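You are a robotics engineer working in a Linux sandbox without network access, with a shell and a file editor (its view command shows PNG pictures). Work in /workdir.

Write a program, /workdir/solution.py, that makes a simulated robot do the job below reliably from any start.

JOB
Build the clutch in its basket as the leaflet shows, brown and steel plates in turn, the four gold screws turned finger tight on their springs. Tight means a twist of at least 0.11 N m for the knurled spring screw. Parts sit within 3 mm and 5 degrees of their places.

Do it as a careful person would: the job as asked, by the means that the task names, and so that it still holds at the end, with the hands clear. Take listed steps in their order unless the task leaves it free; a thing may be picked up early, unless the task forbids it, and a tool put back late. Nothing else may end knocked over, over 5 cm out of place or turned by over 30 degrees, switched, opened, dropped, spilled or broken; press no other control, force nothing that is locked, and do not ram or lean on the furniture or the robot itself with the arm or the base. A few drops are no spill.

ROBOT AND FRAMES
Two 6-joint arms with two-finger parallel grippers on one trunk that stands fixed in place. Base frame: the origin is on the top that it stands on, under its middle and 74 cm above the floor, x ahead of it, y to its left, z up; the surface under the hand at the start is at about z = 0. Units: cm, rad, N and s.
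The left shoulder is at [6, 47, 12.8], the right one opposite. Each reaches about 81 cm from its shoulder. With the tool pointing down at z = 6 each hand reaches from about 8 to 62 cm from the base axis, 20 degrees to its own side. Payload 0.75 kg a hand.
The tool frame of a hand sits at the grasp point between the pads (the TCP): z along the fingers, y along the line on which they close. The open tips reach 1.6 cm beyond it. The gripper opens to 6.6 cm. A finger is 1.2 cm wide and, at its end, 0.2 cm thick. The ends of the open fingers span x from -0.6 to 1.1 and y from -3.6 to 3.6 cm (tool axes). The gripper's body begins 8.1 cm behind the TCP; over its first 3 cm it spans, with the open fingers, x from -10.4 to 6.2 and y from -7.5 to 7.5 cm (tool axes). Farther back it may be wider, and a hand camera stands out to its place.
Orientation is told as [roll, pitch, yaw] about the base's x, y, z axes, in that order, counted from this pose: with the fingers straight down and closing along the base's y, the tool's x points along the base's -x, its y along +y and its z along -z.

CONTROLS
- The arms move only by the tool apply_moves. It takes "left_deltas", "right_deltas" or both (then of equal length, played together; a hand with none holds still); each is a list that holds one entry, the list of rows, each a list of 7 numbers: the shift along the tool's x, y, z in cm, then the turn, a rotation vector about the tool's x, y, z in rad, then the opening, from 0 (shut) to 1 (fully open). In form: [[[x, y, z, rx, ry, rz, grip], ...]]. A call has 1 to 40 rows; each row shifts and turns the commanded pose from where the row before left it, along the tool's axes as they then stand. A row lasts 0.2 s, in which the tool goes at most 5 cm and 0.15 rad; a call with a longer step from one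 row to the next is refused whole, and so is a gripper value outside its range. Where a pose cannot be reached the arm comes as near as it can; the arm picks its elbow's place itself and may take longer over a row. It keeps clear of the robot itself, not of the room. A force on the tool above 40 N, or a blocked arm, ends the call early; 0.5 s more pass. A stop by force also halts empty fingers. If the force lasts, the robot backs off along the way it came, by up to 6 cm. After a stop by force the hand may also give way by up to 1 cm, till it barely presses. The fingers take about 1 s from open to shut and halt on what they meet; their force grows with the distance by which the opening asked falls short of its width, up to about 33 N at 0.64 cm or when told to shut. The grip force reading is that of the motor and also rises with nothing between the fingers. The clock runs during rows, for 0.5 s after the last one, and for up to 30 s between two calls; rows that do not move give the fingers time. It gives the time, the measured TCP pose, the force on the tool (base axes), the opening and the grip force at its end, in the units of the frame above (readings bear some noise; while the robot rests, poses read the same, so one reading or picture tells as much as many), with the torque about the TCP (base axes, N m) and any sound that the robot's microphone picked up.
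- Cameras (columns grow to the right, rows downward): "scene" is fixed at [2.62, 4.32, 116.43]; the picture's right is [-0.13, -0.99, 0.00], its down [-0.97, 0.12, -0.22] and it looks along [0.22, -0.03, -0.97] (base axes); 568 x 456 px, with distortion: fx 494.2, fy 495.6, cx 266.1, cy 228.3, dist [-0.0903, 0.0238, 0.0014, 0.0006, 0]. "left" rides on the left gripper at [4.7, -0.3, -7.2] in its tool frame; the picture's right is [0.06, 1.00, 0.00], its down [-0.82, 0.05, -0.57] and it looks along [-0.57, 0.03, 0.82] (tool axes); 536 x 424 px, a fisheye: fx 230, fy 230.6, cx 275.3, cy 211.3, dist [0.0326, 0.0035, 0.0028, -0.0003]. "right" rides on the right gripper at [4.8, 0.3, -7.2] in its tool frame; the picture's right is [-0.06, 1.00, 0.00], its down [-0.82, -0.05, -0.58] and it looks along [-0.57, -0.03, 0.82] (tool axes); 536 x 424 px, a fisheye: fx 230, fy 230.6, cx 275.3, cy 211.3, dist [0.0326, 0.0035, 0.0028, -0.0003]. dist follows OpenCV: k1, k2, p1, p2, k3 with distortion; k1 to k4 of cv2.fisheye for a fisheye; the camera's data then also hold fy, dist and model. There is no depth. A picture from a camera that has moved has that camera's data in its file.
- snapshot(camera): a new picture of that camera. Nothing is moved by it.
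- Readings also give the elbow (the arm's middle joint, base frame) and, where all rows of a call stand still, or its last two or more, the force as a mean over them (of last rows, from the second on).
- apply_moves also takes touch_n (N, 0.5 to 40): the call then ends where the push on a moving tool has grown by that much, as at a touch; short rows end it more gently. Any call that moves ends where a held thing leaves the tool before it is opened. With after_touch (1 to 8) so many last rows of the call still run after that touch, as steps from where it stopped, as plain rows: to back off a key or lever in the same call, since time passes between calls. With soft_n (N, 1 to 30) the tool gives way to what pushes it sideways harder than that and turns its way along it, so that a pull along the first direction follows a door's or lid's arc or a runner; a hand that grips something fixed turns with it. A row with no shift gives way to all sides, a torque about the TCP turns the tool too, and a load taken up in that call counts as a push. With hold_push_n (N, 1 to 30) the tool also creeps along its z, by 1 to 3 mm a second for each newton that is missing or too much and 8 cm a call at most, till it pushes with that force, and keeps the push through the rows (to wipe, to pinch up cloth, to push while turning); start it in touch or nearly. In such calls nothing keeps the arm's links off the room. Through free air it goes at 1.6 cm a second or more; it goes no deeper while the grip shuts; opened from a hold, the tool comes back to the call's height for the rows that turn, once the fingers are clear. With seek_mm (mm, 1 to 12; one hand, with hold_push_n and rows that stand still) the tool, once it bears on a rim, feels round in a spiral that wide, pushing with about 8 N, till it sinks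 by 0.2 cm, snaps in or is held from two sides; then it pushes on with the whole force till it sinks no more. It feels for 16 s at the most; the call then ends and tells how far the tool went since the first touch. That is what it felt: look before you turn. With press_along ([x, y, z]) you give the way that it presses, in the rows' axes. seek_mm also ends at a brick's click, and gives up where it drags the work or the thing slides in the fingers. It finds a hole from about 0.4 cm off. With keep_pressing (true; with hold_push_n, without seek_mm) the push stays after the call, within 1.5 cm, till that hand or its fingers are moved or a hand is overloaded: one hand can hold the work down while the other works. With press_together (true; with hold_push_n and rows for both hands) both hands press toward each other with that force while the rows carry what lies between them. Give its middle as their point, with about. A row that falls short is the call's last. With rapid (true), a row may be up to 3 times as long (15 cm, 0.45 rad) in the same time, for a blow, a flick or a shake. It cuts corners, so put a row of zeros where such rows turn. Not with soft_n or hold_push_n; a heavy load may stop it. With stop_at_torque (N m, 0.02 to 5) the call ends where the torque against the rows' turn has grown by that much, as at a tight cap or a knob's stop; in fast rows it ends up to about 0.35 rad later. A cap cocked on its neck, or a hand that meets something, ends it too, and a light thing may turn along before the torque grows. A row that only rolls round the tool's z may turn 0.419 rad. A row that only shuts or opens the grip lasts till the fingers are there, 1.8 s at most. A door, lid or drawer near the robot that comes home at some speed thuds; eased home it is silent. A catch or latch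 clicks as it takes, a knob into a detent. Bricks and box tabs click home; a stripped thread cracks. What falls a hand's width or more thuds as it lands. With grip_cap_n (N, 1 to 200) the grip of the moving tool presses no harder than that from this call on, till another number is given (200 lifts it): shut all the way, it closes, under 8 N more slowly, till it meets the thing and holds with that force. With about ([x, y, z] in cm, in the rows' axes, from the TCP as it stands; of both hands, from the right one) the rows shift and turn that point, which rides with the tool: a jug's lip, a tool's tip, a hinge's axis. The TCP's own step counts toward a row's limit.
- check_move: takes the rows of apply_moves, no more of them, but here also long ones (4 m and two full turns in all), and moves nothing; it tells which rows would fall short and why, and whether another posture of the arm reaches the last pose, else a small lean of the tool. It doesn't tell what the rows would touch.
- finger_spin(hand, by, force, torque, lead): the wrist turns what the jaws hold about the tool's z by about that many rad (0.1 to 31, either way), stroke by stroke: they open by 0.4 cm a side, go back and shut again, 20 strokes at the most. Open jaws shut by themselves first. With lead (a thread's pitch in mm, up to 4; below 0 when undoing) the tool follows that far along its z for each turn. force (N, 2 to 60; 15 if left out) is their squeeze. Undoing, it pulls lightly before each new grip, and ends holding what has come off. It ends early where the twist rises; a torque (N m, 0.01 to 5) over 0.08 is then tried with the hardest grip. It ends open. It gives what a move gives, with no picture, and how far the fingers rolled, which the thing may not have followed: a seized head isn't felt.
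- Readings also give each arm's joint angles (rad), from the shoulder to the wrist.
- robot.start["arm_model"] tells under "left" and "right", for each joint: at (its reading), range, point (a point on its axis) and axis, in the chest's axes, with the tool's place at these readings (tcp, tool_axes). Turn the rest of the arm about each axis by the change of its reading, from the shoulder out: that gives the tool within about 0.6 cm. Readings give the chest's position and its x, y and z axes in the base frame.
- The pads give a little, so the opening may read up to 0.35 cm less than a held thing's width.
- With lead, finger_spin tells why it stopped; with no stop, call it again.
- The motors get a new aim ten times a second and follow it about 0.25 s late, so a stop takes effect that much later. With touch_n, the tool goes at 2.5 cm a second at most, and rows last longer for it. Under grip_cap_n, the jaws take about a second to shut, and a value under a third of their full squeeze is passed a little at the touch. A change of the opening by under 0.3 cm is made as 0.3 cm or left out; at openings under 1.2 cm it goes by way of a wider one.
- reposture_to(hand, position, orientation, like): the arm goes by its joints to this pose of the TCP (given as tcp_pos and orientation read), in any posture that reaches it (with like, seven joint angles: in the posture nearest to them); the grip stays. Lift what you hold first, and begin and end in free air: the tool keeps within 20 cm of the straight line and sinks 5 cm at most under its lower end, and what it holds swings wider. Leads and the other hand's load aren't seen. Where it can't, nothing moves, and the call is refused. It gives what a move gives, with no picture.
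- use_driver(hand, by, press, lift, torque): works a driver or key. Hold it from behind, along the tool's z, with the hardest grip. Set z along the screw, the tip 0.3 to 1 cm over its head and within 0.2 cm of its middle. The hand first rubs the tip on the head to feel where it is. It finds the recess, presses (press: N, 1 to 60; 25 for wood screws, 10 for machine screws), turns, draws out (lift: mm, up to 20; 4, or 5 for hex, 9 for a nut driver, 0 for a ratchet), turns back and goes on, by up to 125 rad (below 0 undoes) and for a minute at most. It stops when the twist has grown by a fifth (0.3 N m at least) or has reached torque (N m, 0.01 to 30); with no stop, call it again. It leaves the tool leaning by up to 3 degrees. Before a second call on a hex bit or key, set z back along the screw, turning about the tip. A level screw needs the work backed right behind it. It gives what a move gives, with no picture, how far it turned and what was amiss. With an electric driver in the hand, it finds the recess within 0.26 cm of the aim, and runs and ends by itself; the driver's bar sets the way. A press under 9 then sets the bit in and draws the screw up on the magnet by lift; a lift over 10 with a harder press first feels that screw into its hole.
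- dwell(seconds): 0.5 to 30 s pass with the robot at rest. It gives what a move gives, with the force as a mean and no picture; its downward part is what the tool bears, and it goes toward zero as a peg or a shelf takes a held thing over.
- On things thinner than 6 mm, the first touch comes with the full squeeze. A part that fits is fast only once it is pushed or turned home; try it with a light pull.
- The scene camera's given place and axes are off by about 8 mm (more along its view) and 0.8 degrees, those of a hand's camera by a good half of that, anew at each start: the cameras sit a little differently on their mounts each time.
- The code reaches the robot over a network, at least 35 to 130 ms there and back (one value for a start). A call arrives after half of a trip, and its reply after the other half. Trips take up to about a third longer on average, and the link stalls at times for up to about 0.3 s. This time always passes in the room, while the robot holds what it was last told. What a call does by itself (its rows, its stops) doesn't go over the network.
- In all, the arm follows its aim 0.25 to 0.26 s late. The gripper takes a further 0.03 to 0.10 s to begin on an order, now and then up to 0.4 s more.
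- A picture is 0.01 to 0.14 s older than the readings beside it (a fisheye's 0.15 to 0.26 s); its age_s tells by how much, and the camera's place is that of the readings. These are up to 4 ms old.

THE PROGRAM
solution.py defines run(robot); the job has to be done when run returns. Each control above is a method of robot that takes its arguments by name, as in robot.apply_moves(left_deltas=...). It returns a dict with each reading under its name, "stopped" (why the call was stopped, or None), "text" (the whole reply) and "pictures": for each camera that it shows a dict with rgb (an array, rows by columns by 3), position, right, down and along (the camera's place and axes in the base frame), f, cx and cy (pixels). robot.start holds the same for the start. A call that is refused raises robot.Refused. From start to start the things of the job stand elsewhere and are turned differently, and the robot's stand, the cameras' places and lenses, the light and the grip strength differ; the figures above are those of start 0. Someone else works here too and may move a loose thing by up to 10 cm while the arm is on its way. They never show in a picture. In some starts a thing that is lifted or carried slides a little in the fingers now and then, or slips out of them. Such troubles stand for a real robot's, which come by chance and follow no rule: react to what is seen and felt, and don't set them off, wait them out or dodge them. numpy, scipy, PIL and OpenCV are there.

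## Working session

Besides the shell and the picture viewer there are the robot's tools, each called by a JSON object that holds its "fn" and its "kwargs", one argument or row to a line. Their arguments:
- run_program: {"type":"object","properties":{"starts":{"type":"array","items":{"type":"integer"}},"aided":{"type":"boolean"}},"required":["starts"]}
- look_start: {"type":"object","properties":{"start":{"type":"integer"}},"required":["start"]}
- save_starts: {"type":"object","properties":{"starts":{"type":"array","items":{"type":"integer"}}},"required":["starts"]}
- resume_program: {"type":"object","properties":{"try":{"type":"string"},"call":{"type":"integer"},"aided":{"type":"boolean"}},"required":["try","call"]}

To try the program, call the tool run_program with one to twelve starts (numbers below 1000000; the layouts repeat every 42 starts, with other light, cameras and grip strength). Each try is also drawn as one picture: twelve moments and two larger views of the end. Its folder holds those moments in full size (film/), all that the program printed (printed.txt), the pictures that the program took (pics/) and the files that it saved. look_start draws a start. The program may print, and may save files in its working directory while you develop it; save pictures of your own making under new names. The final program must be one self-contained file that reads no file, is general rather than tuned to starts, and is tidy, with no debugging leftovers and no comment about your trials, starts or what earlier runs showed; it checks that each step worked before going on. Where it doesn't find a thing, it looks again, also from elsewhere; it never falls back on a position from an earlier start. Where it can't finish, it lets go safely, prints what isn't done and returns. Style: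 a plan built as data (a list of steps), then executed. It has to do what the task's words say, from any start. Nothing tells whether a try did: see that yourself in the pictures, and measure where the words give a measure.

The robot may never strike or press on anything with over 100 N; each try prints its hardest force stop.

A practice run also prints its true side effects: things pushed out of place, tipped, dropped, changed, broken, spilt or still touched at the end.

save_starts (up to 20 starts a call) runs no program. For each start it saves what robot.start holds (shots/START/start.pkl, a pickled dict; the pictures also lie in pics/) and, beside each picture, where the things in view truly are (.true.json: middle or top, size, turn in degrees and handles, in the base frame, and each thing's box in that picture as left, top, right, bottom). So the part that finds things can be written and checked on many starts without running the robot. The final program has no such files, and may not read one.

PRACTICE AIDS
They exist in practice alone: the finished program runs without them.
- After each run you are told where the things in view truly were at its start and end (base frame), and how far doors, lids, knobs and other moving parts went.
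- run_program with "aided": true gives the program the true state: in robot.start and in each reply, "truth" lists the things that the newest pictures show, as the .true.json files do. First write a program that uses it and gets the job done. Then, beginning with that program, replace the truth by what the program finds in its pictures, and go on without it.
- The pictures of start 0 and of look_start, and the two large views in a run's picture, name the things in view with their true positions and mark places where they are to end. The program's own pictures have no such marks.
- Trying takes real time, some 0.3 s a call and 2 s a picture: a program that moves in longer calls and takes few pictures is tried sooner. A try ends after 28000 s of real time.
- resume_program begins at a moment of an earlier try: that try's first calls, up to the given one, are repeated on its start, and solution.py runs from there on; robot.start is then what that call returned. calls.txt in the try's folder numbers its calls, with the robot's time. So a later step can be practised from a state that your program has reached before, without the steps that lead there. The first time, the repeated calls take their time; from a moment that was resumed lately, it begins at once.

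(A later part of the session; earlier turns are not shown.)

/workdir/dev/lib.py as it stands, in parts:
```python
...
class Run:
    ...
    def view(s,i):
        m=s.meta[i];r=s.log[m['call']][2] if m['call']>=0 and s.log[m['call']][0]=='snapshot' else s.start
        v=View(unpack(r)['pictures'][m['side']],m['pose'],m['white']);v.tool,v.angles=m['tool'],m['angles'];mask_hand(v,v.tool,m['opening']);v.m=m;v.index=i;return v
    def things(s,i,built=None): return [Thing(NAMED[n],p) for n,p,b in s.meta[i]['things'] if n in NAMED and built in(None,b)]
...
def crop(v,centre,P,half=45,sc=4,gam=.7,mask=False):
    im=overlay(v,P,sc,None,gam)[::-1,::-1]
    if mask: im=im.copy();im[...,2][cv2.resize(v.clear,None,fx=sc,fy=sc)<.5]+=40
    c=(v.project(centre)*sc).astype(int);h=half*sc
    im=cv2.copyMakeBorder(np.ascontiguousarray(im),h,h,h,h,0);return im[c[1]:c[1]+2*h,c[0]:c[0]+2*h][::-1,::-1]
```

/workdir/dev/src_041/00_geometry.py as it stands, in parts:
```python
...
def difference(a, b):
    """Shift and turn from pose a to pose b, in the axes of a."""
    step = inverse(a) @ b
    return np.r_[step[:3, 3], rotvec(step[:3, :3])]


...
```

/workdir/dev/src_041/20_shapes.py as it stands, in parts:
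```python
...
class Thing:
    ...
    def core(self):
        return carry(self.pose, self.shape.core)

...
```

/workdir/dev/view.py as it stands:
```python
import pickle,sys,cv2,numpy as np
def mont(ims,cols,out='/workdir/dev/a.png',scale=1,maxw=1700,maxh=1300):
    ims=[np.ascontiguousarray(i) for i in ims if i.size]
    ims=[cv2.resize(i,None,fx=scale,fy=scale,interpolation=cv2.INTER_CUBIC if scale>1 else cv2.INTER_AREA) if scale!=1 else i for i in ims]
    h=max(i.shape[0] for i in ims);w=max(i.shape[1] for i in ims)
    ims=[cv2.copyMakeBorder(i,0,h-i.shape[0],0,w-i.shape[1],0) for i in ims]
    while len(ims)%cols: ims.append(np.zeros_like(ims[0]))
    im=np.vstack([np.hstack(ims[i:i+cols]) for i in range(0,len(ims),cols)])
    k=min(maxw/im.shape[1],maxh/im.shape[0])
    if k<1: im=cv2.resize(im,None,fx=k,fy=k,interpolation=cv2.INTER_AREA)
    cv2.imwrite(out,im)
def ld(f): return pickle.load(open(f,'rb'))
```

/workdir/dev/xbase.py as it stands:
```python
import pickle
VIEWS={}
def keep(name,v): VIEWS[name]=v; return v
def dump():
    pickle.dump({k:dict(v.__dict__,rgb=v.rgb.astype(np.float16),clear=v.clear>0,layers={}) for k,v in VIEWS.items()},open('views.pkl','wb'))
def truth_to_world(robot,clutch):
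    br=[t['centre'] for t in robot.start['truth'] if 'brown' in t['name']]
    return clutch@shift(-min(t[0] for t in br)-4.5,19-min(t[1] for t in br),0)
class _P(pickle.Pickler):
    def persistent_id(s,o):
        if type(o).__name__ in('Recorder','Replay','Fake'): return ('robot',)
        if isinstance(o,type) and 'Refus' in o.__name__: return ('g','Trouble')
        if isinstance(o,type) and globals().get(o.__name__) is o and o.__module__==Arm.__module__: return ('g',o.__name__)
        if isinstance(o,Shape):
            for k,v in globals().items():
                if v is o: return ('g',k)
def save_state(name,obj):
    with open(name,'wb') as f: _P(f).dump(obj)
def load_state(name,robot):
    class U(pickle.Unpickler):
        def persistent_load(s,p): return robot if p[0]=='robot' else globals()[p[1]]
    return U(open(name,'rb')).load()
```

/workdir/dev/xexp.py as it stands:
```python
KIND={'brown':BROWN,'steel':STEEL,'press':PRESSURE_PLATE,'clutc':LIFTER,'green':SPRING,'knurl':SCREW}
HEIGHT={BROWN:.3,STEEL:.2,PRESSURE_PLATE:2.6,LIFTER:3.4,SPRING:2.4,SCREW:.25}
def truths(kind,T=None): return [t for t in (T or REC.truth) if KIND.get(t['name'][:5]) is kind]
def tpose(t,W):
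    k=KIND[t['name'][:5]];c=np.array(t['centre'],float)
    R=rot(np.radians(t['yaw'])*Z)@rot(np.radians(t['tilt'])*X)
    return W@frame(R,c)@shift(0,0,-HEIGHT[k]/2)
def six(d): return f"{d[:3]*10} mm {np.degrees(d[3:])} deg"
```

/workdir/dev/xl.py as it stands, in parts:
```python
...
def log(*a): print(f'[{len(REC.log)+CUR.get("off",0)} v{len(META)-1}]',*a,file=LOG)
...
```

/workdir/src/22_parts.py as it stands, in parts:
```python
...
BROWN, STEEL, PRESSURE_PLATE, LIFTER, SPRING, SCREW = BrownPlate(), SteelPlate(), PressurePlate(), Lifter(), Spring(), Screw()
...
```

{"fn": "run_program", "kwargs": {
  "starts": [5001,5002,5004,5009,5011,5017],
  "aided": true
}}

```text
start 5001: the program ran to its end; ended at 1121 s after 450 calls; force stops 0; side effects: none; picture: runs/044_start5001/film.png
truly, at the start (base frame, cm): brown friction plate middle [23.5, 29.0, 1.5], turned -90.0 degrees; steel clutch plate middle [23.7, -9.4, 1.4], turned -93.0 degrees; brown friction plate middle [23.5, 45.0, 1.5], turned -90.0 degrees; steel clutch plate middle [23.5, -25.0, 1.4], turned -90.0 degrees; brown friction plate middle [39.5, 29.0, 1.5], turned -90.0 degrees; clutch lifter middle [14.6, -9.7, 1.7], turned -78.0 degrees; pressure plate middle [54.0, 47.5, 1.3], turned 31.0 degrees; green clutch spring middle [15.4, 5.9, 1.2], turned -97.0 degrees; green clutch spring middle [17.2, -1.1, 1.2], turned -5.0 degrees; green clutch spring middle [38.5, -33.6, 1.2], turned 9.0 degrees; green clutch spring middle [13.4, -23.8, 1.2], turned -152.0 degrees; knurled spring screw middle [32.0, 2.9, 2.1], turned 163.0 degrees; knurled spring screw middle [47.1, -19.4, 1.2], turned -81.0 degrees; knurled spring screw middle [45.9, -22.4, 1.2], turned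 149.0 degrees; knurled spring screw middle [27.2, -34.5, 1.2], turned 31.0 degrees; leaflet middle [61.1, 16.6, 13.3], turned -95.0 degrees
truly, at the end (base frame, cm): brown friction plate middle [28.0, 10.0, 4.8], turned 180.0 degrees; steel clutch plate middle [27.9, 10.0, 5.0], turned 30.0 degrees; brown friction plate middle [23.5, 45.0, 1.5], turned -90.0 degrees; steel clutch plate middle [28.0, 10.0, 6.3], turned -77.0 degrees; brown friction plate middle [28.0, 10.0, 5.3], turned -180.0 degrees; clutch lifter middle [14.6, -9.7, 1.7], turned -78.0 degrees; pressure plate middle [54.0, 47.5, 1.3], turned 31.0 degrees; green clutch spring middle [15.4, 5.9, 1.2], turned -97.0 degrees; green clutch spring middle [17.2, -1.1, 1.2], turned -5.0 degrees; green clutch spring middle [38.5, -33.6, 1.2], turned 9.0 degrees; green clutch spring middle [13.4, -23.8, 1.2], turned -152.0 degrees; knurled spring screw middle [32.0, 2.9, 2.1], turned 163.0 degrees; knurled spring screw middle [47.1, -19.4, 1.2], turned -81.0 degrees; knurled spring screw middle [45.9, -22.4, 1.2], turned 149.0 degrees; knurled spring screw middle [27.2, -34.5, 1.2], turned 31.0 degrees
first steel plate: the steel plate sits badly in the fingers
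first steel plate: the steel plate sits badly in the fingers
second steel plate: the steel plate is not in its place
second steel plate: the steel plate cannot be gripped where it lies
second steel plate: the steel plate cannot be gripped where it lies
second steel plate: the steel plate cannot be gripped where it lies
second steel plate: the steel plate cannot be gripped where it lies
second steel plate: the steel plate cannot be gripped where it lies
second steel plate: the steel plate cannot be gripped where it lies
second steel plate: the steel plate cannot be gripped where it lies
second steel plate: the steel plate cannot be gripped where it lies
second steel plate: the steel plate cannot be gripped where it lies
second steel plate: the steel plate cannot be gripped where it lies
second steel plate: the steel plate cannot be gripped where it lies
second steel plate: the steel plate cannot be gripped where it lies
Stopped: gave up on second steel plate. Not done: second steel plate, third brown plate, lifter, pressure plate, spring 1, spring 2, spring 3, spring 4, screw 1, tightening screw 1, screw 2, tightening screw 2, screw 3, tightening screw 3, screw 4, tightening screw 4.
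t 1121.4 MB 549
calls 450 pics 119 cpu 507

start 5002: the program ran to its end; ended at 873 s after 315 calls; force stops 0; side effects: none; picture: runs/044_start5002/film.png
truly, at the start (base frame, cm): brown friction plate middle [28.5, 19.0, 1.5], turned -90.0 degrees; steel clutch plate middle [28.7, -19.1, 1.4], turned -91.0 degrees; brown friction plate middle [28.5, 35.0, 1.5], turned -90.0 degrees; steel clutch plate middle [28.5, -35.0, 1.4], turned -90.0 degrees; brown friction plate middle [44.5, 19.0, 1.5], turned -90.0 degrees; clutch lifter middle [40.6, -22.0, 1.7], turned 101.0 degrees; pressure plate middle [58.5, 35.1, 1.3], turned -110.0 degrees; green clutch spring middle [43.0, -15.7, 1.2], turned -157.0 degrees; green clutch spring middle [46.8, 6.9, 1.2], turned 114.0 degrees; green clutch spring middle [49.5, -9.6, 1.2], turned 37.0 degrees; green clutch spring middle [53.3, -29.2, 1.2], turned -27.0 degrees; knurled spring screw middle [23.7, -30.8, 1.2], turned -30.0 degrees; knurled spring screw middle [23.4, -12.0, 1.2], turned 7.0 degrees; knurled spring screw middle [32.3, -44.1, 1.2], turned -138.0 degrees; knurled spring screw middle [47.1, -3.6, 1.2], turned -13.0 degrees; leaflet middle [66.7, -2.4, 13.3], turned -90.0 degrees
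truly, at the end (base frame, cm): brown friction plate middle [33.0, 0.0, 4.8], turned 180.0 degrees; steel clutch plate middle [33.0, -0.1, 6.3], turned 103.0 degrees; brown friction plate middle [28.5, 35.0, 1.5], turned -90.0 degrees; steel clutch plate middle [28.5, -35.0, 1.4], turned -90.0 degrees; brown friction plate middle [44.5, 19.0, 1.5], turned -90.0 degrees; clutch lifter middle [40.6, -22.0, 1.7], turned 101.0 degrees; pressure plate middle [58.5, 35.1, 1.3], turned -110.0 degrees; green clutch spring middle [43.0, -15.7, 1.2], turned -157.0 degrees; green clutch spring middle [46.8, 6.9, 1.2], turned 114.0 degrees; green clutch spring middle [49.5, -9.6, 1.2], turned 37.0 degrees; green clutch spring middle [53.3, -29.2, 1.2], turned -27.0 degrees; knurled spring screw middle [23.7, -30.8, 1.2], turned -30.0 degrees; knurled spring screw middle [23.4, -12.0, 1.2], turned 7.0 degrees; knurled spring screw middle [32.3, -44.1, 1.2], turned -138.0 degrees; knurled spring screw middle [47.1, -3.6, 1.2], turned -13.0 degrees
first steel plate: the steel plate is not in its place
first steel plate: the steel plate cannot be gripped where it lies
first steel plate: the steel plate cannot be gripped where it lies
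first steel plate: the steel plate cannot be gripped where it lies
first steel plate: the steel plate cannot be gripped where it lies
first steel plate: the steel plate cannot be gripped where it lies
first steel plate: the steel plate cannot be gripped where it lies
first steel plate: the steel plate cannot be gripped where it lies
first steel plate: the steel plate cannot be gripped where it lies
first steel plate: the steel plate cannot be gripped where it lies
first steel plate: the steel plate cannot be gripped where it lies
first steel plate: the steel plate cannot be gripped where it lies
first steel plate: the steel plate cannot be gripped where it lies
Stopped: gave up on first steel plate. Not done: first steel plate, second brown plate, second steel plate, third brown plate, lifter, pressure plate, spring 1, spring 2, spring 3, spring 4, screw 1, tightening screw 1, screw 2, tightening screw 2, screw 3, tightening screw 3, screw 4, tightening screw 4.
t 872.9 MB 546
calls 315 pics 91 cpu 450

start 5004: the program ran to its end; ended at 896 s after 330 calls; force stops 0; side effects: none; picture: runs/044_start5004/film.png
truly, at the start (base frame, cm): brown friction plate middle [28.5, 19.0, 1.5], turned -90.0 degrees; steel clutch plate middle [22.7, -19.4, 1.0], turned -93.0 degrees; brown friction plate middle [28.5, 35.0, 1.5], turned -90.0 degrees; steel clutch plate middle [22.6, -37.6, 1.0], turned -85.0 degrees; brown friction plate middle [44.5, 19.0, 1.5], turned -90.0 degrees; clutch lifter middle [38.6, -38.0, 1.7], turned -4.0 degrees; pressure plate middle [46.8, 38.8, 1.3], turned 157.0 degrees; green clutch spring middle [66.2, -26.4, 1.2], turned 172.0 degrees; green clutch spring middle [18.5, 0.6, 1.2], turned 143.0 degrees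; green clutch spring middle [43.6, -10.3, 1.2], turned 121.0 degrees; green clutch spring middle [61.9, -24.9, 1.2], turned -176.0 degrees; knurled spring screw middle [29.6, -17.2, 1.2], turned -75.0 degrees; knurled spring screw middle [53.6, -12.2, 1.2], turned 29.0 degrees; knurled spring screw middle [41.2, -21.4, 1.2], turned -80.0 degrees; knurled spring screw middle [29.3, -11.0, 0.9], turned -162.0 degrees; leaflet middle [66.5, 0.1, 13.3], turned -87.0 degrees
truly, at the end (base frame, cm): brown friction plate middle [33.0, 0.0, 4.8], turned -180.0 degrees; steel clutch plate middle [33.0, -0.1, 6.3], turned -100.0 degrees; brown friction plate middle [28.5, 35.0, 1.5], turned -90.0 degrees; steel clutch plate middle [22.6, -37.6, 1.0], turned -85.0 degrees; brown friction plate middle [44.5, 19.0, 1.5], turned -90.0 degrees; clutch lifter middle [38.6, -38.0, 1.7], turned -4.0 degrees; pressure plate middle [46.8, 38.8, 1.3], turned 157.0 degrees; green clutch spring middle [66.2, -26.4, 1.2], turned 172.0 degrees; green clutch spring middle [18.5, 0.6, 1.2], turned 143.0 degrees; green clutch spring middle [43.6, -10.3, 1.2], turned 121.0 degrees; green clutch spring middle [61.9, -24.9, 1.2], turned -176.0 degrees; knurled spring screw middle [29.6, -17.2, 1.2], turned -75.0 degrees; knurled spring screw middle [53.6, -12.2, 1.2], turned 29.0 degrees; knurled spring screw middle [41.2, -21.4, 1.2], turned -80.0 degrees; knurled spring screw middle [29.3, -11.0, 0.9], turned -162.0 degrees
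first steel plate: the steel plate is not in its place
first steel plate: the steel plate cannot be gripped where it lies
first steel plate: the steel plate cannot be gripped where it lies
first steel plate: the steel plate cannot be gripped where it lies
first steel plate: the steel plate cannot be gripped where it lies
first steel plate: the steel plate cannot be gripped where it lies
first steel plate: the steel plate cannot be gripped where it lies
first steel plate: the steel plate cannot be gripped where it lies
first steel plate: the steel plate cannot be gripped where it lies
first steel plate: the steel plate cannot be gripped where it lies
first steel plate: the steel plate cannot be gripped where it lies
first steel plate: the steel plate cannot be gripped where it lies
first steel plate: the steel plate cannot be gripped where it lies
Stopped: gave up on first steel plate. Not done: first steel plate, second brown plate, second steel plate, third brown plate, lifter, pressure plate, spring 1, spring 2, spring 3, spring 4, screw 1, tightening screw 1, screw 2, tightening screw 2, screw 3, tightening screw 3, screw 4, tightening screw 4.
t 895.8 MB 548
calls 330 pics 95 cpu 448

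start 5009: the program ran to its end; ended at 840 s after 315 calls; force stops 0; side effects: none; picture: runs/044_start5009/film.png
truly, at the start (base frame, cm): brown friction plate middle [28.5, 19.0, 1.5], turned -90.0 degrees; steel clutch plate middle [20.9, -16.0, 0.8], turned -114.0 degrees; brown friction plate middle [28.5, 35.0, 1.5], turned -90.0 degrees; steel clutch plate middle [27.1, -34.6, 1.4], turned -90.0 degrees; brown friction plate middle [44.5, 19.0, 1.5], turned -90.0 degrees; clutch lifter middle [46.1, -5.0, 1.7], turned -33.0 degrees; pressure plate middle [42.9, 37.6, 1.3], turned -3.0 degrees; green clutch spring middle [42.4, -26.0, 1.2], turned -75.0 degrees; green clutch spring middle [52.9, -14.8, 1.2], turned 9.0 degrees; green clutch spring middle [40.5, -32.2, 1.2], turned 127.0 degrees; green clutch spring middle [37.2, -37.1, 1.2], turned 96.0 degrees; knurled spring screw middle [27.3, -42.2, 1.2], turned 25.0 degrees; knurled spring screw middle [26.0, -18.5, 2.4], turned 61.0 degrees; knurled spring screw middle [19.5, -24.2, 1.0], turned -54.0 degrees; knurled spring screw middle [45.3, -12.4, 1.2], turned 57.0 degrees; leaflet middle [66.6, 3.2, 13.3], turned -89.0 degrees
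truly, at the end (base frame, cm): brown friction plate middle [33.0, 0.0, 4.8], turned 180.0 degrees; steel clutch plate middle [20.9, -16.0, 0.8], turned -114.0 degrees; brown friction plate middle [28.5, 35.0, 1.5], turned -90.0 degrees; steel clutch plate middle [33.0, 0.0, 6.3], turned -104.0 degrees; brown friction plate middle [44.5, 19.0, 1.5], turned -90.0 degrees; clutch lifter middle [46.1, -5.0, 1.7], turned -33.0 degrees; pressure plate middle [42.9, 37.6, 1.3], turned -3.0 degrees; green clutch spring middle [42.4, -26.0, 1.2], turned -75.0 degrees; green clutch spring middle [52.9, -14.8, 1.2], turned 9.0 degrees; green clutch spring middle [40.5, -32.2, 1.2], turned 127.0 degrees; green clutch spring middle [37.2, -37.1, 1.2], turned 96.0 degrees; knurled spring screw middle [27.3, -42.2, 1.2], turned 25.0 degrees; knurled spring screw middle [26.0, -18.5, 2.4], turned 61.0 degrees; knurled spring screw middle [19.5, -24.2, 1.0], turned -54.0 degrees; knurled spring screw middle [45.3, -12.4, 1.2], turned 57.0 degrees
first steel plate: the steel plate is not in its place
first steel plate: the steel plate cannot be gripped where it lies
first steel plate: the steel plate cannot be gripped where it lies
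first steel plate: the steel plate cannot be gripped where it lies
first steel plate: the steel plate cannot be gripped where it lies
first steel plate: the steel plate cannot be gripped where it lies
first steel plate: the steel plate cannot be gripped where it lies
first steel plate: the steel plate cannot be gripped where it lies
first steel plate: the steel plate cannot be gripped where it lies
first steel plate: the steel plate cannot be gripped where it lies
first steel plate: the steel plate cannot be gripped where it lies
first steel plate: the steel plate cannot be gripped where it lies
first steel plate: the steel plate cannot be gripped where it lies
Stopped: gave up on first steel plate. Not done: first steel plate, second brown plate, second steel plate, third brown plate, lifter, pressure plate, spring 1, spring 2, spring 3, spring 4, screw 1, tightening screw 1, screw 2, tightening screw 2, screw 3, tightening screw 3, screw 4, tightening screw 4.
t 839.7 MB 546
calls 315 pics 91 cpu 437

start 5011: the program ran to its end; ended at 926 s after 333 calls; force stops 0; side effects: none; picture: runs/044_start5011/film.png
truly, at the start (base frame, cm): brown friction plate middle [23.5, 14.0, 1.5], turned -90.0 degrees; steel clutch plate middle [30.4, -21.7, 0.9], turned -93.0 degrees; brown friction plate middle [23.5, 30.0, 1.5], turned -90.0 degrees; steel clutch plate middle [9.9, -28.4, 0.1], turned -62.0 degrees; brown friction plate middle [39.5, 14.0, 1.5], turned -90.0 degrees; clutch lifter middle [11.9, -10.5, 1.7], turned 161.0 degrees; pressure plate middle [52.7, 34.0, 1.3], turned 113.0 degrees; green clutch spring middle [30.8, -35.8, 1.2], turned -87.0 degrees; green clutch spring middle [39.1, -16.6, 1.2], turned 32.0 degrees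; green clutch spring middle [39.2, -5.0, 1.2], turned 13.0 degrees; green clutch spring middle [39.7, -26.2, 1.2], turned -140.0 degrees; knurled spring screw middle [35.3, -45.6, 1.2], turned 133.0 degrees; knurled spring screw middle [42.6, -14.0, 1.2], turned -155.0 degrees; knurled spring screw middle [45.9, -47.4, 1.2], turned 9.0 degrees; knurled spring screw middle [40.3, -8.6, 1.2], turned 71.0 degrees; leaflet middle [59.9, -2.2, 13.3], turned -85.0 degrees
truly, at the end (base frame, cm): brown friction plate middle [28.0, -5.0, 4.8], turned -90.0 degrees; steel clutch plate middle [28.0, -5.0, 6.3], turned -41.0 degrees; brown friction plate middle [23.5, 30.0, 1.5], turned -90.0 degrees; steel clutch plate middle [9.9, -28.4, 0.1], turned -62.0 degrees; brown friction plate middle [39.5, 14.0, 1.5], turned -90.0 degrees; clutch lifter middle [11.9, -10.5, 1.7], turned 161.0 degrees; pressure plate middle [52.7, 34.0, 1.3], turned 113.0 degrees; green clutch spring middle [30.8, -35.8, 1.2], turned -87.0 degrees; green clutch spring middle [39.1, -16.6, 1.2], turned 32.0 degrees; green clutch spring middle [39.2, -5.0, 1.2], turned 13.0 degrees; green clutch spring middle [39.7, -26.2, 1.2], turned -140.0 degrees; knurled spring screw middle [35.3, -45.6, 1.2], turned 133.0 degrees; knurled spring screw middle [42.6, -14.0, 1.2], turned -155.0 degrees; knurled spring screw middle [45.9, -47.4, 1.2], turned 9.0 degrees; knurled spring screw middle [40.3, -8.6, 1.2], turned 71.0 degrees
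first steel plate: the steel plate is not in its place
first steel plate: the steel plate cannot be gripped where it lies
first steel plate: the steel plate cannot be gripped where it lies
first steel plate: the steel plate cannot be gripped where it lies
first steel plate: the steel plate cannot be gripped where it lies
first steel plate: the steel plate cannot be gripped where it lies
first steel plate: the steel plate cannot be gripped where it lies
first steel plate: the steel plate cannot be gripped where it lies
first steel plate: the steel plate cannot be gripped where it lies
first steel plate: the steel plate cannot be gripped where it lies
first steel plate: the steel plate cannot be gripped where it lies
first steel plate: the steel plate cannot be gripped where it lies
first steel plate: the steel plate cannot be gripped where it lies
Stopped: gave up on first steel plate. Not done: first steel plate, second brown plate, second steel plate, third brown plate, lifter, pressure plate, spring 1, spring 2, spring 3, spring 4, screw 1, tightening screw 1, screw 2, tightening screw 2, screw 3, tightening screw 3, screw 4, tightening screw 4.
t 926.1 MB 550
calls 333 pics 95 cpu 505

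start 5017: the program ran to its end; ended at 1110 s after 447 calls; force stops 0; side effects: none; picture: runs/044_start5017/film.png
truly, at the start (base frame, cm): brown friction plate middle [28.5, 9.0, 1.5], turned -90.0 degrees; steel clutch plate middle [14.5, -17.7, 0.1], turned -121.0 degrees; brown friction plate middle [28.5, 25.0, 1.5], turned -90.0 degrees; steel clutch plate middle [30.0, -43.8, 1.4], turned -87.0 degrees; brown friction plate middle [44.5, 9.0, 1.5], turned -90.0 degrees; clutch lifter middle [44.1, -58.9, 1.7], turned 73.0 degrees; pressure plate middle [48.9, 36.2, 1.3], turned 66.0 degrees; green clutch spring middle [49.8, -7.4, 1.2], turned 3.0 degrees; green clutch spring middle [52.4, -16.1, 1.2], turned -167.0 degrees; green clutch spring middle [38.9, -40.4, 1.2], turned 147.0 degrees; green clutch spring middle [48.3, -2.5, 1.2], turned -53.0 degrees; knurled spring screw middle [38.9, -16.8, 2.1], turned -81.0 degrees; knurled spring screw middle [25.4, -21.0, 1.0], turned -164.0 degrees; knurled spring screw middle [44.3, -35.3, 1.2], turned -38.0 degrees; knurled spring screw middle [27.0, -44.7, 1.3], turned -13.0 degrees; leaflet middle [67.0, -0.5, 13.3], turned -87.0 degrees
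truly, at the end (base frame, cm): 
first brown plate: the right arm was stopped: stopped in row 18 (right hand): the held thing left the tool; the commanded pose is now the measured one
first brown plate: the brown plate is not in its place
first steel plate: the right arm was stopped: stopped in row 6 (right hand): the held thing left the tool; the commanded pose is now the measured one
first steel plate: the steel plate is not in its place
first steel plate: the steel plate cannot be gripped where it lies
first steel plate: the steel plate cannot be gripped where it lies
first steel plate: the steel plate cannot be gripped where it lies
first steel plate: the steel plate cannot be gripped where it lies
first steel plate: the fingers missed the steel plate
first steel plate: the steel plate cannot be gripped where it lies
first steel plate: the steel plate cannot be gripped where it lies
first steel plate: the steel plate cannot be gripped where it lies
first steel plate: the steel plate cannot be gripped where it lies
first steel plate: the steel plate cannot be gripped where it lies
first steel plate: the steel plate cannot be gripped where it lies
first steel plate: the steel plate cannot be gripped where it lies
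Stopped: gave up on first steel plate. Not done: first steel plate, second brown plate, second steel plate, third brown plate, lifter, pressure plate, spring 1, spring 2, spring 3, spring 4, screw 1, tightening screw 1, screw 2, tightening screw 2, screw 3, tightening screw 3, screw 4, tightening screw 4.
t 1109.9 MB 548
calls 447 pics 116 cpu 415
```

```bash
cd /workdir/runs; for s in 5002 5004 5009 5011; do echo == $s; grep -A22 TURNED 044_start$s/log.txt | grep -E "TURNED|fallen|locate|settled|lowered" | cut -c1-170 | head -12; done; grep -B3 -A12 "fingers missed" 044_start5017/log.txt | cut -c1-200 | head -40; ls 044_start5002
```

```text
== 5002
[175 v53] TURNED by 14
[184 v56] lowered True
[190 v57] settled False 0.58 0.69 0.72 0.73 0.65 0.46 n97 False
[198 v60] settled (0.0 -0.1 9.9 mm|-0.2 -0.4 -1.0) 0.78 0.76 0.76 0.77 0.69 0.64 n139 truth err [-0.   0.9 -2.1] tilt 0/0 yaw 103
[198 v60] settled (-0.9 0.2 11.3 mm|-0.5 -0.1 -0.7) 0.41 0.46 0.79 0.82 0.76 0.63 n79 truth err [-1.   1.2 -0.7] tilt 0/0 yaw 103
[198 v60] settled (0.7 -0.8 11.2 mm|-0.0 0.3 -1.0) 0.42 0.57 0.86 0.84 0.83 0.61 n81 truth err [ 0.7  0.2 -0.8] tilt 0/0 yaw 103
[222 v66] fallen steel plate 6 views score 0.73 [ 0.  -0.1  6.3] truth err [0.1 0.  0.1] tilt 0/1 yaw 103
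[228 v68] locate steel plate [32.4  0.4  6.2] score 0.85 truth err [ 0.6  0.7 -1.1] tilt 0/1 yaw 103
== 5004
[174 v53] TURNED by -11
[181 v56] lowered True
[187 v57] settled (0.1 -0.2 10.6 mm|0.1 -0.6 3.2) 0.52 0.79 0.79 0.80 0.79 0.52 n98 truth err [ 0.1  0.8 -1.4] tilt 0/1 yaw -100
[195 v60] settled (-0.1 0.4 9.5 mm|-0.1 -0.7 3.2) 0.81 0.81 0.82 0.82 0.82 0.58 n137 truth err [-0.1  1.4 -2.5] tilt 0/1 yaw -100
[195 v60] settled (-0.9 0.5 11.3 mm|-0.4 -0.2 3.9) 0.34 0.50 0.83 0.83 0.68 0.57 n79 truth err [-0.9  1.5 -0.7] tilt 0/0 yaw -100
[195 v60] settled (0.9 -0.3 11.0 mm|-0.4 0.2 3.6) 0.33 0.60 0.71 0.83 0.82 0.57 n76 truth err [ 0.9  0.7 -1. ] tilt 0/0 yaw -100
[217 v66] fallen steel plate 6 views score 0.74 [-0.  -0.1  6.3] truth err [-0.1  0.3  0.1] tilt 0/1 yaw -100
[223 v68] locate steel plate [33.6  0.3  6.2] score 0.85 truth err [ 0.5 -0.3 -1.1] tilt 0/1 yaw -100
== 5009
[176 v53] TURNED by -13
[182 v56] lowered True
[188 v57] settled False 0.44 0.72 0.72 0.72 0.72 0.45 n95 False
[196 v60] settled (1.0 1.1 9.8 mm|-0.1 -0.0 0.3) 0.36 0.79 0.78 0.78 0.78 0.51 n75 truth err [ 1.   1.1 -2.2] tilt 0/0 yaw -104
[196 v60] settled (-0.9 1.3 10.9 mm|-0.2 -0.3 0.3) 0.47 0.47 0.60 0.84 0.82 0.60 n91 truth err [-0.9  1.3 -1.1] tilt 0/0 yaw -104
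[196 v60] settled (0.1 1.4 11.2 mm|-0.6 -0.0 0.0) 0.30 0.45 0.82 0.80 0.73 0.57 n79 truth err [ 0.1  1.4 -0.8] tilt 0/1 yaw -104
[218 v66] fallen steel plate 6 views score 0.75 [-0.   0.   6.3] truth err [-0.2  0.5  0.2] tilt 0/1 yaw -104
[224 v68] locate steel plate [33.9  0.7  6.2] score 0.82 truth err [-0.  -0.2 -1.3] tilt 0/1 yaw -104
== 5011
[178 v53] TURNED by -10
[184 v56] lowered True
[190 v57] settled (0.8 0.2 10.2 mm|0.0 -0.5 3.4) 0.48 0.79 0.79 0.81 0.81 0.47 n82 truth err [ 0.8  0.2 -1.8] tilt 0/1 yaw -41
[197 v60] settled (0.1 0.5 9.8 mm|-0.0 -0.4 3.3) 0.85 0.86 0.85 0.86 0.86 0.74 n138 truth err [ 0.1  0.5 -2.2] tilt 0/0 yaw -41
[197 v60] settled (1.2 -0.7 10.1 mm|0.0 0.2 3.5) 0.36 0.59 0.81 0.81 0.81 0.57 n83 truth err [ 1.2 -0.7 -1.9] tilt 0/0 yaw -41
[197 v60] settled (-1.2 0.5 10.3 mm|0.3 -0.1 3.3) 0.40 0.64 0.82 0.82 0.81 0.61 n89 truth err [-1.2  0.5 -1.7] tilt 0/0 yaw -41
[221 v66] fallen steel plate 6 views score 0.78 [ 0.  -0.   6.3] truth err [ 0.  -0.2 -0.1] tilt 0/1 yaw -41
[227 v68] locate steel plate [27.9 -5.   6.2] score 0.82 truth err [ 1.   0.  -1.4] tilt 0/1 yaw -41
[376 v100] PICK steel plate right [32.3 -9.8  6.2] slope 0.12 upper True table True open 2.8
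[380 v101] spot (-0.4 0.5 -0.4 mm|-1.2 0.4 0.2) 0.84 0.84 n101 truth err [185.1  78.   61.1] tilt 0/0 yaw -121
[386 v101] press (-0.1 0.2 0.1 mm|0.0 -0.1 0.1) None
[389 v101] TROUBLE the fingers missed the steel plate in ['fetch', 'g', 'pick', 'g', 'grasp'] 0.84 0.84 n101
[398 v103] locate steel plate [32.3 -9.8  6.2] score 0.82 truth err [184.6  77.5  60.6] tilt 0/1 yaw -121
[398 v103] route inf None
[398 v103] TROUBLE the steel plate cannot be gripped where it lies in ['run', 'g', 'carry_out', 'advance', 'fetch'] 0.84 0.84 n101
[399 v103] anchor right True moved [ 2.4  0.5 -1. ]
[406 v105] locate steel plate [32.3 -9.8  6.2] score 0.83 truth err [184.9  77.5  60.6] tilt 0/1 yaw -121
[406 v105] route inf None
[406 v105] TROUBLE the steel plate cannot be gripped where it lies in ['run', 'g', 'carry_out', 'advance', 'fetch'] 0.84 0.84 n101
[414 v107] locate steel plate [32.3 -9.9  6.1] score 0.81 truth err [185.   76.4  60.4] tilt 0/1 yaw -121
[414 v107] route inf None
[414 v107] TROUBLE the steel plate cannot be gripped where it lies in ['run', 'g', 'carry_out', 'advance', 'fetch'] 0.84 0.84 n101
[415 v107] anchor right True moved [-0.5  1.6 -0.5]
[422 v109] locate steel plate [32.3 -9.9  6.2] score 0.78 truth err [185.1  77.   60.7] tilt 0/1 yaw -121
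calls.txt
film
film.png
log.txt
meta.pkl
pics
printed.txt
rec.pkl
solution.py
state00_0.pkl
state01_122.pkl
state02_155.pkl
```

```bash
cd /workdir/dev; cat > t40.py <<'EOF'
from lib import *
R=Run('044_start5017')
for i in range(378,392):
    n,k,r=R.log[i]
    print(i,n,{a:b for a,b in k.items() if 'deltas' not in a and a not in('like','position','orientation')},r.get('right_tcp_pos'),r.get('right_grip_width'),r.get('right_gripper_force'),r.get('right_force'),r.get('stopped'))
v=R.view(101);T=[t for t in R.things(101) if t.shape is STEEL and t.core[2]>4][0]
print(difference(R.clutch,T.pose))
cv2.imwrite('a.png',np.hstack([crop(v,T.core,[np.zeros((0,3))],110,3),crop(R.view(100),T.core,[np.zeros((0,3))],66,5)]))
EOF
python t40.py
```

```text
378 apply_moves {} [32.69, -14.34, 11.32] 2.8 0.0 [7.6, 8.0, -0.5] None
379 snapshot {'camera': 'right'} None None None None None
380 reposture_to {'hand': 'right'} [32.69, -14.3, 11.32] 2.8 0.1 [-0.3, -1.7, -1.4] None
381 apply_moves {} [32.94, -14.34, 8.7] 2.8 0.1 [-0.9, 0.8, 3.2] None
382 apply_moves {} [33.02, -14.39, 8.63] 2.8 0.1 [-1.9, -0.7, 2.0] None
383 apply_moves {} [33.18, -14.45, 7.88] 2.8 0.2 [-1.9, -2.3, 1.7] None
384 apply_moves {'hold_push_n': 3, 'press_along': [0.10454911920273115, 0.016474120793689984, 0.9943832686736075]} [33.19, -14.42, 7.86] 2.75 0.1 [-3.3, -2.5, 9.1] None
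385 reposture_to {'hand': 'right'} [33.19, -14.43, 7.87] 2.77 0.0 [-1.9, -1.7, -0.1] None
386 apply_moves {'grip_cap_n': 200} [33.23, -14.77, 7.87] 1.54 32.6 [-1.6, -3.0, 2.0] None
387 apply_moves {} [33.23, -14.77, 7.87] 1.54 33.0 [-2.2, -2.7, 1.2] None
388 apply_moves {} [33.43, -14.47, 7.87] 2.74 0.0 [2.4, 1.5, 0.3] None
389 apply_moves {} [33.42, -14.47, 7.88] 2.74 0.0 [0.1, 1.9, -0.7] None
390 apply_moves {} [33.53, -14.41, 11.94] 2.74 0.1 [1.5, 2.5, -4.9] None
391 apply_moves {} [33.53, -14.39, 11.97] 2.74 0.0 [1.4, 2.6, -4.2] None
[-0.029  0.048  6.145  0.005 -0.032 -2.323]
```

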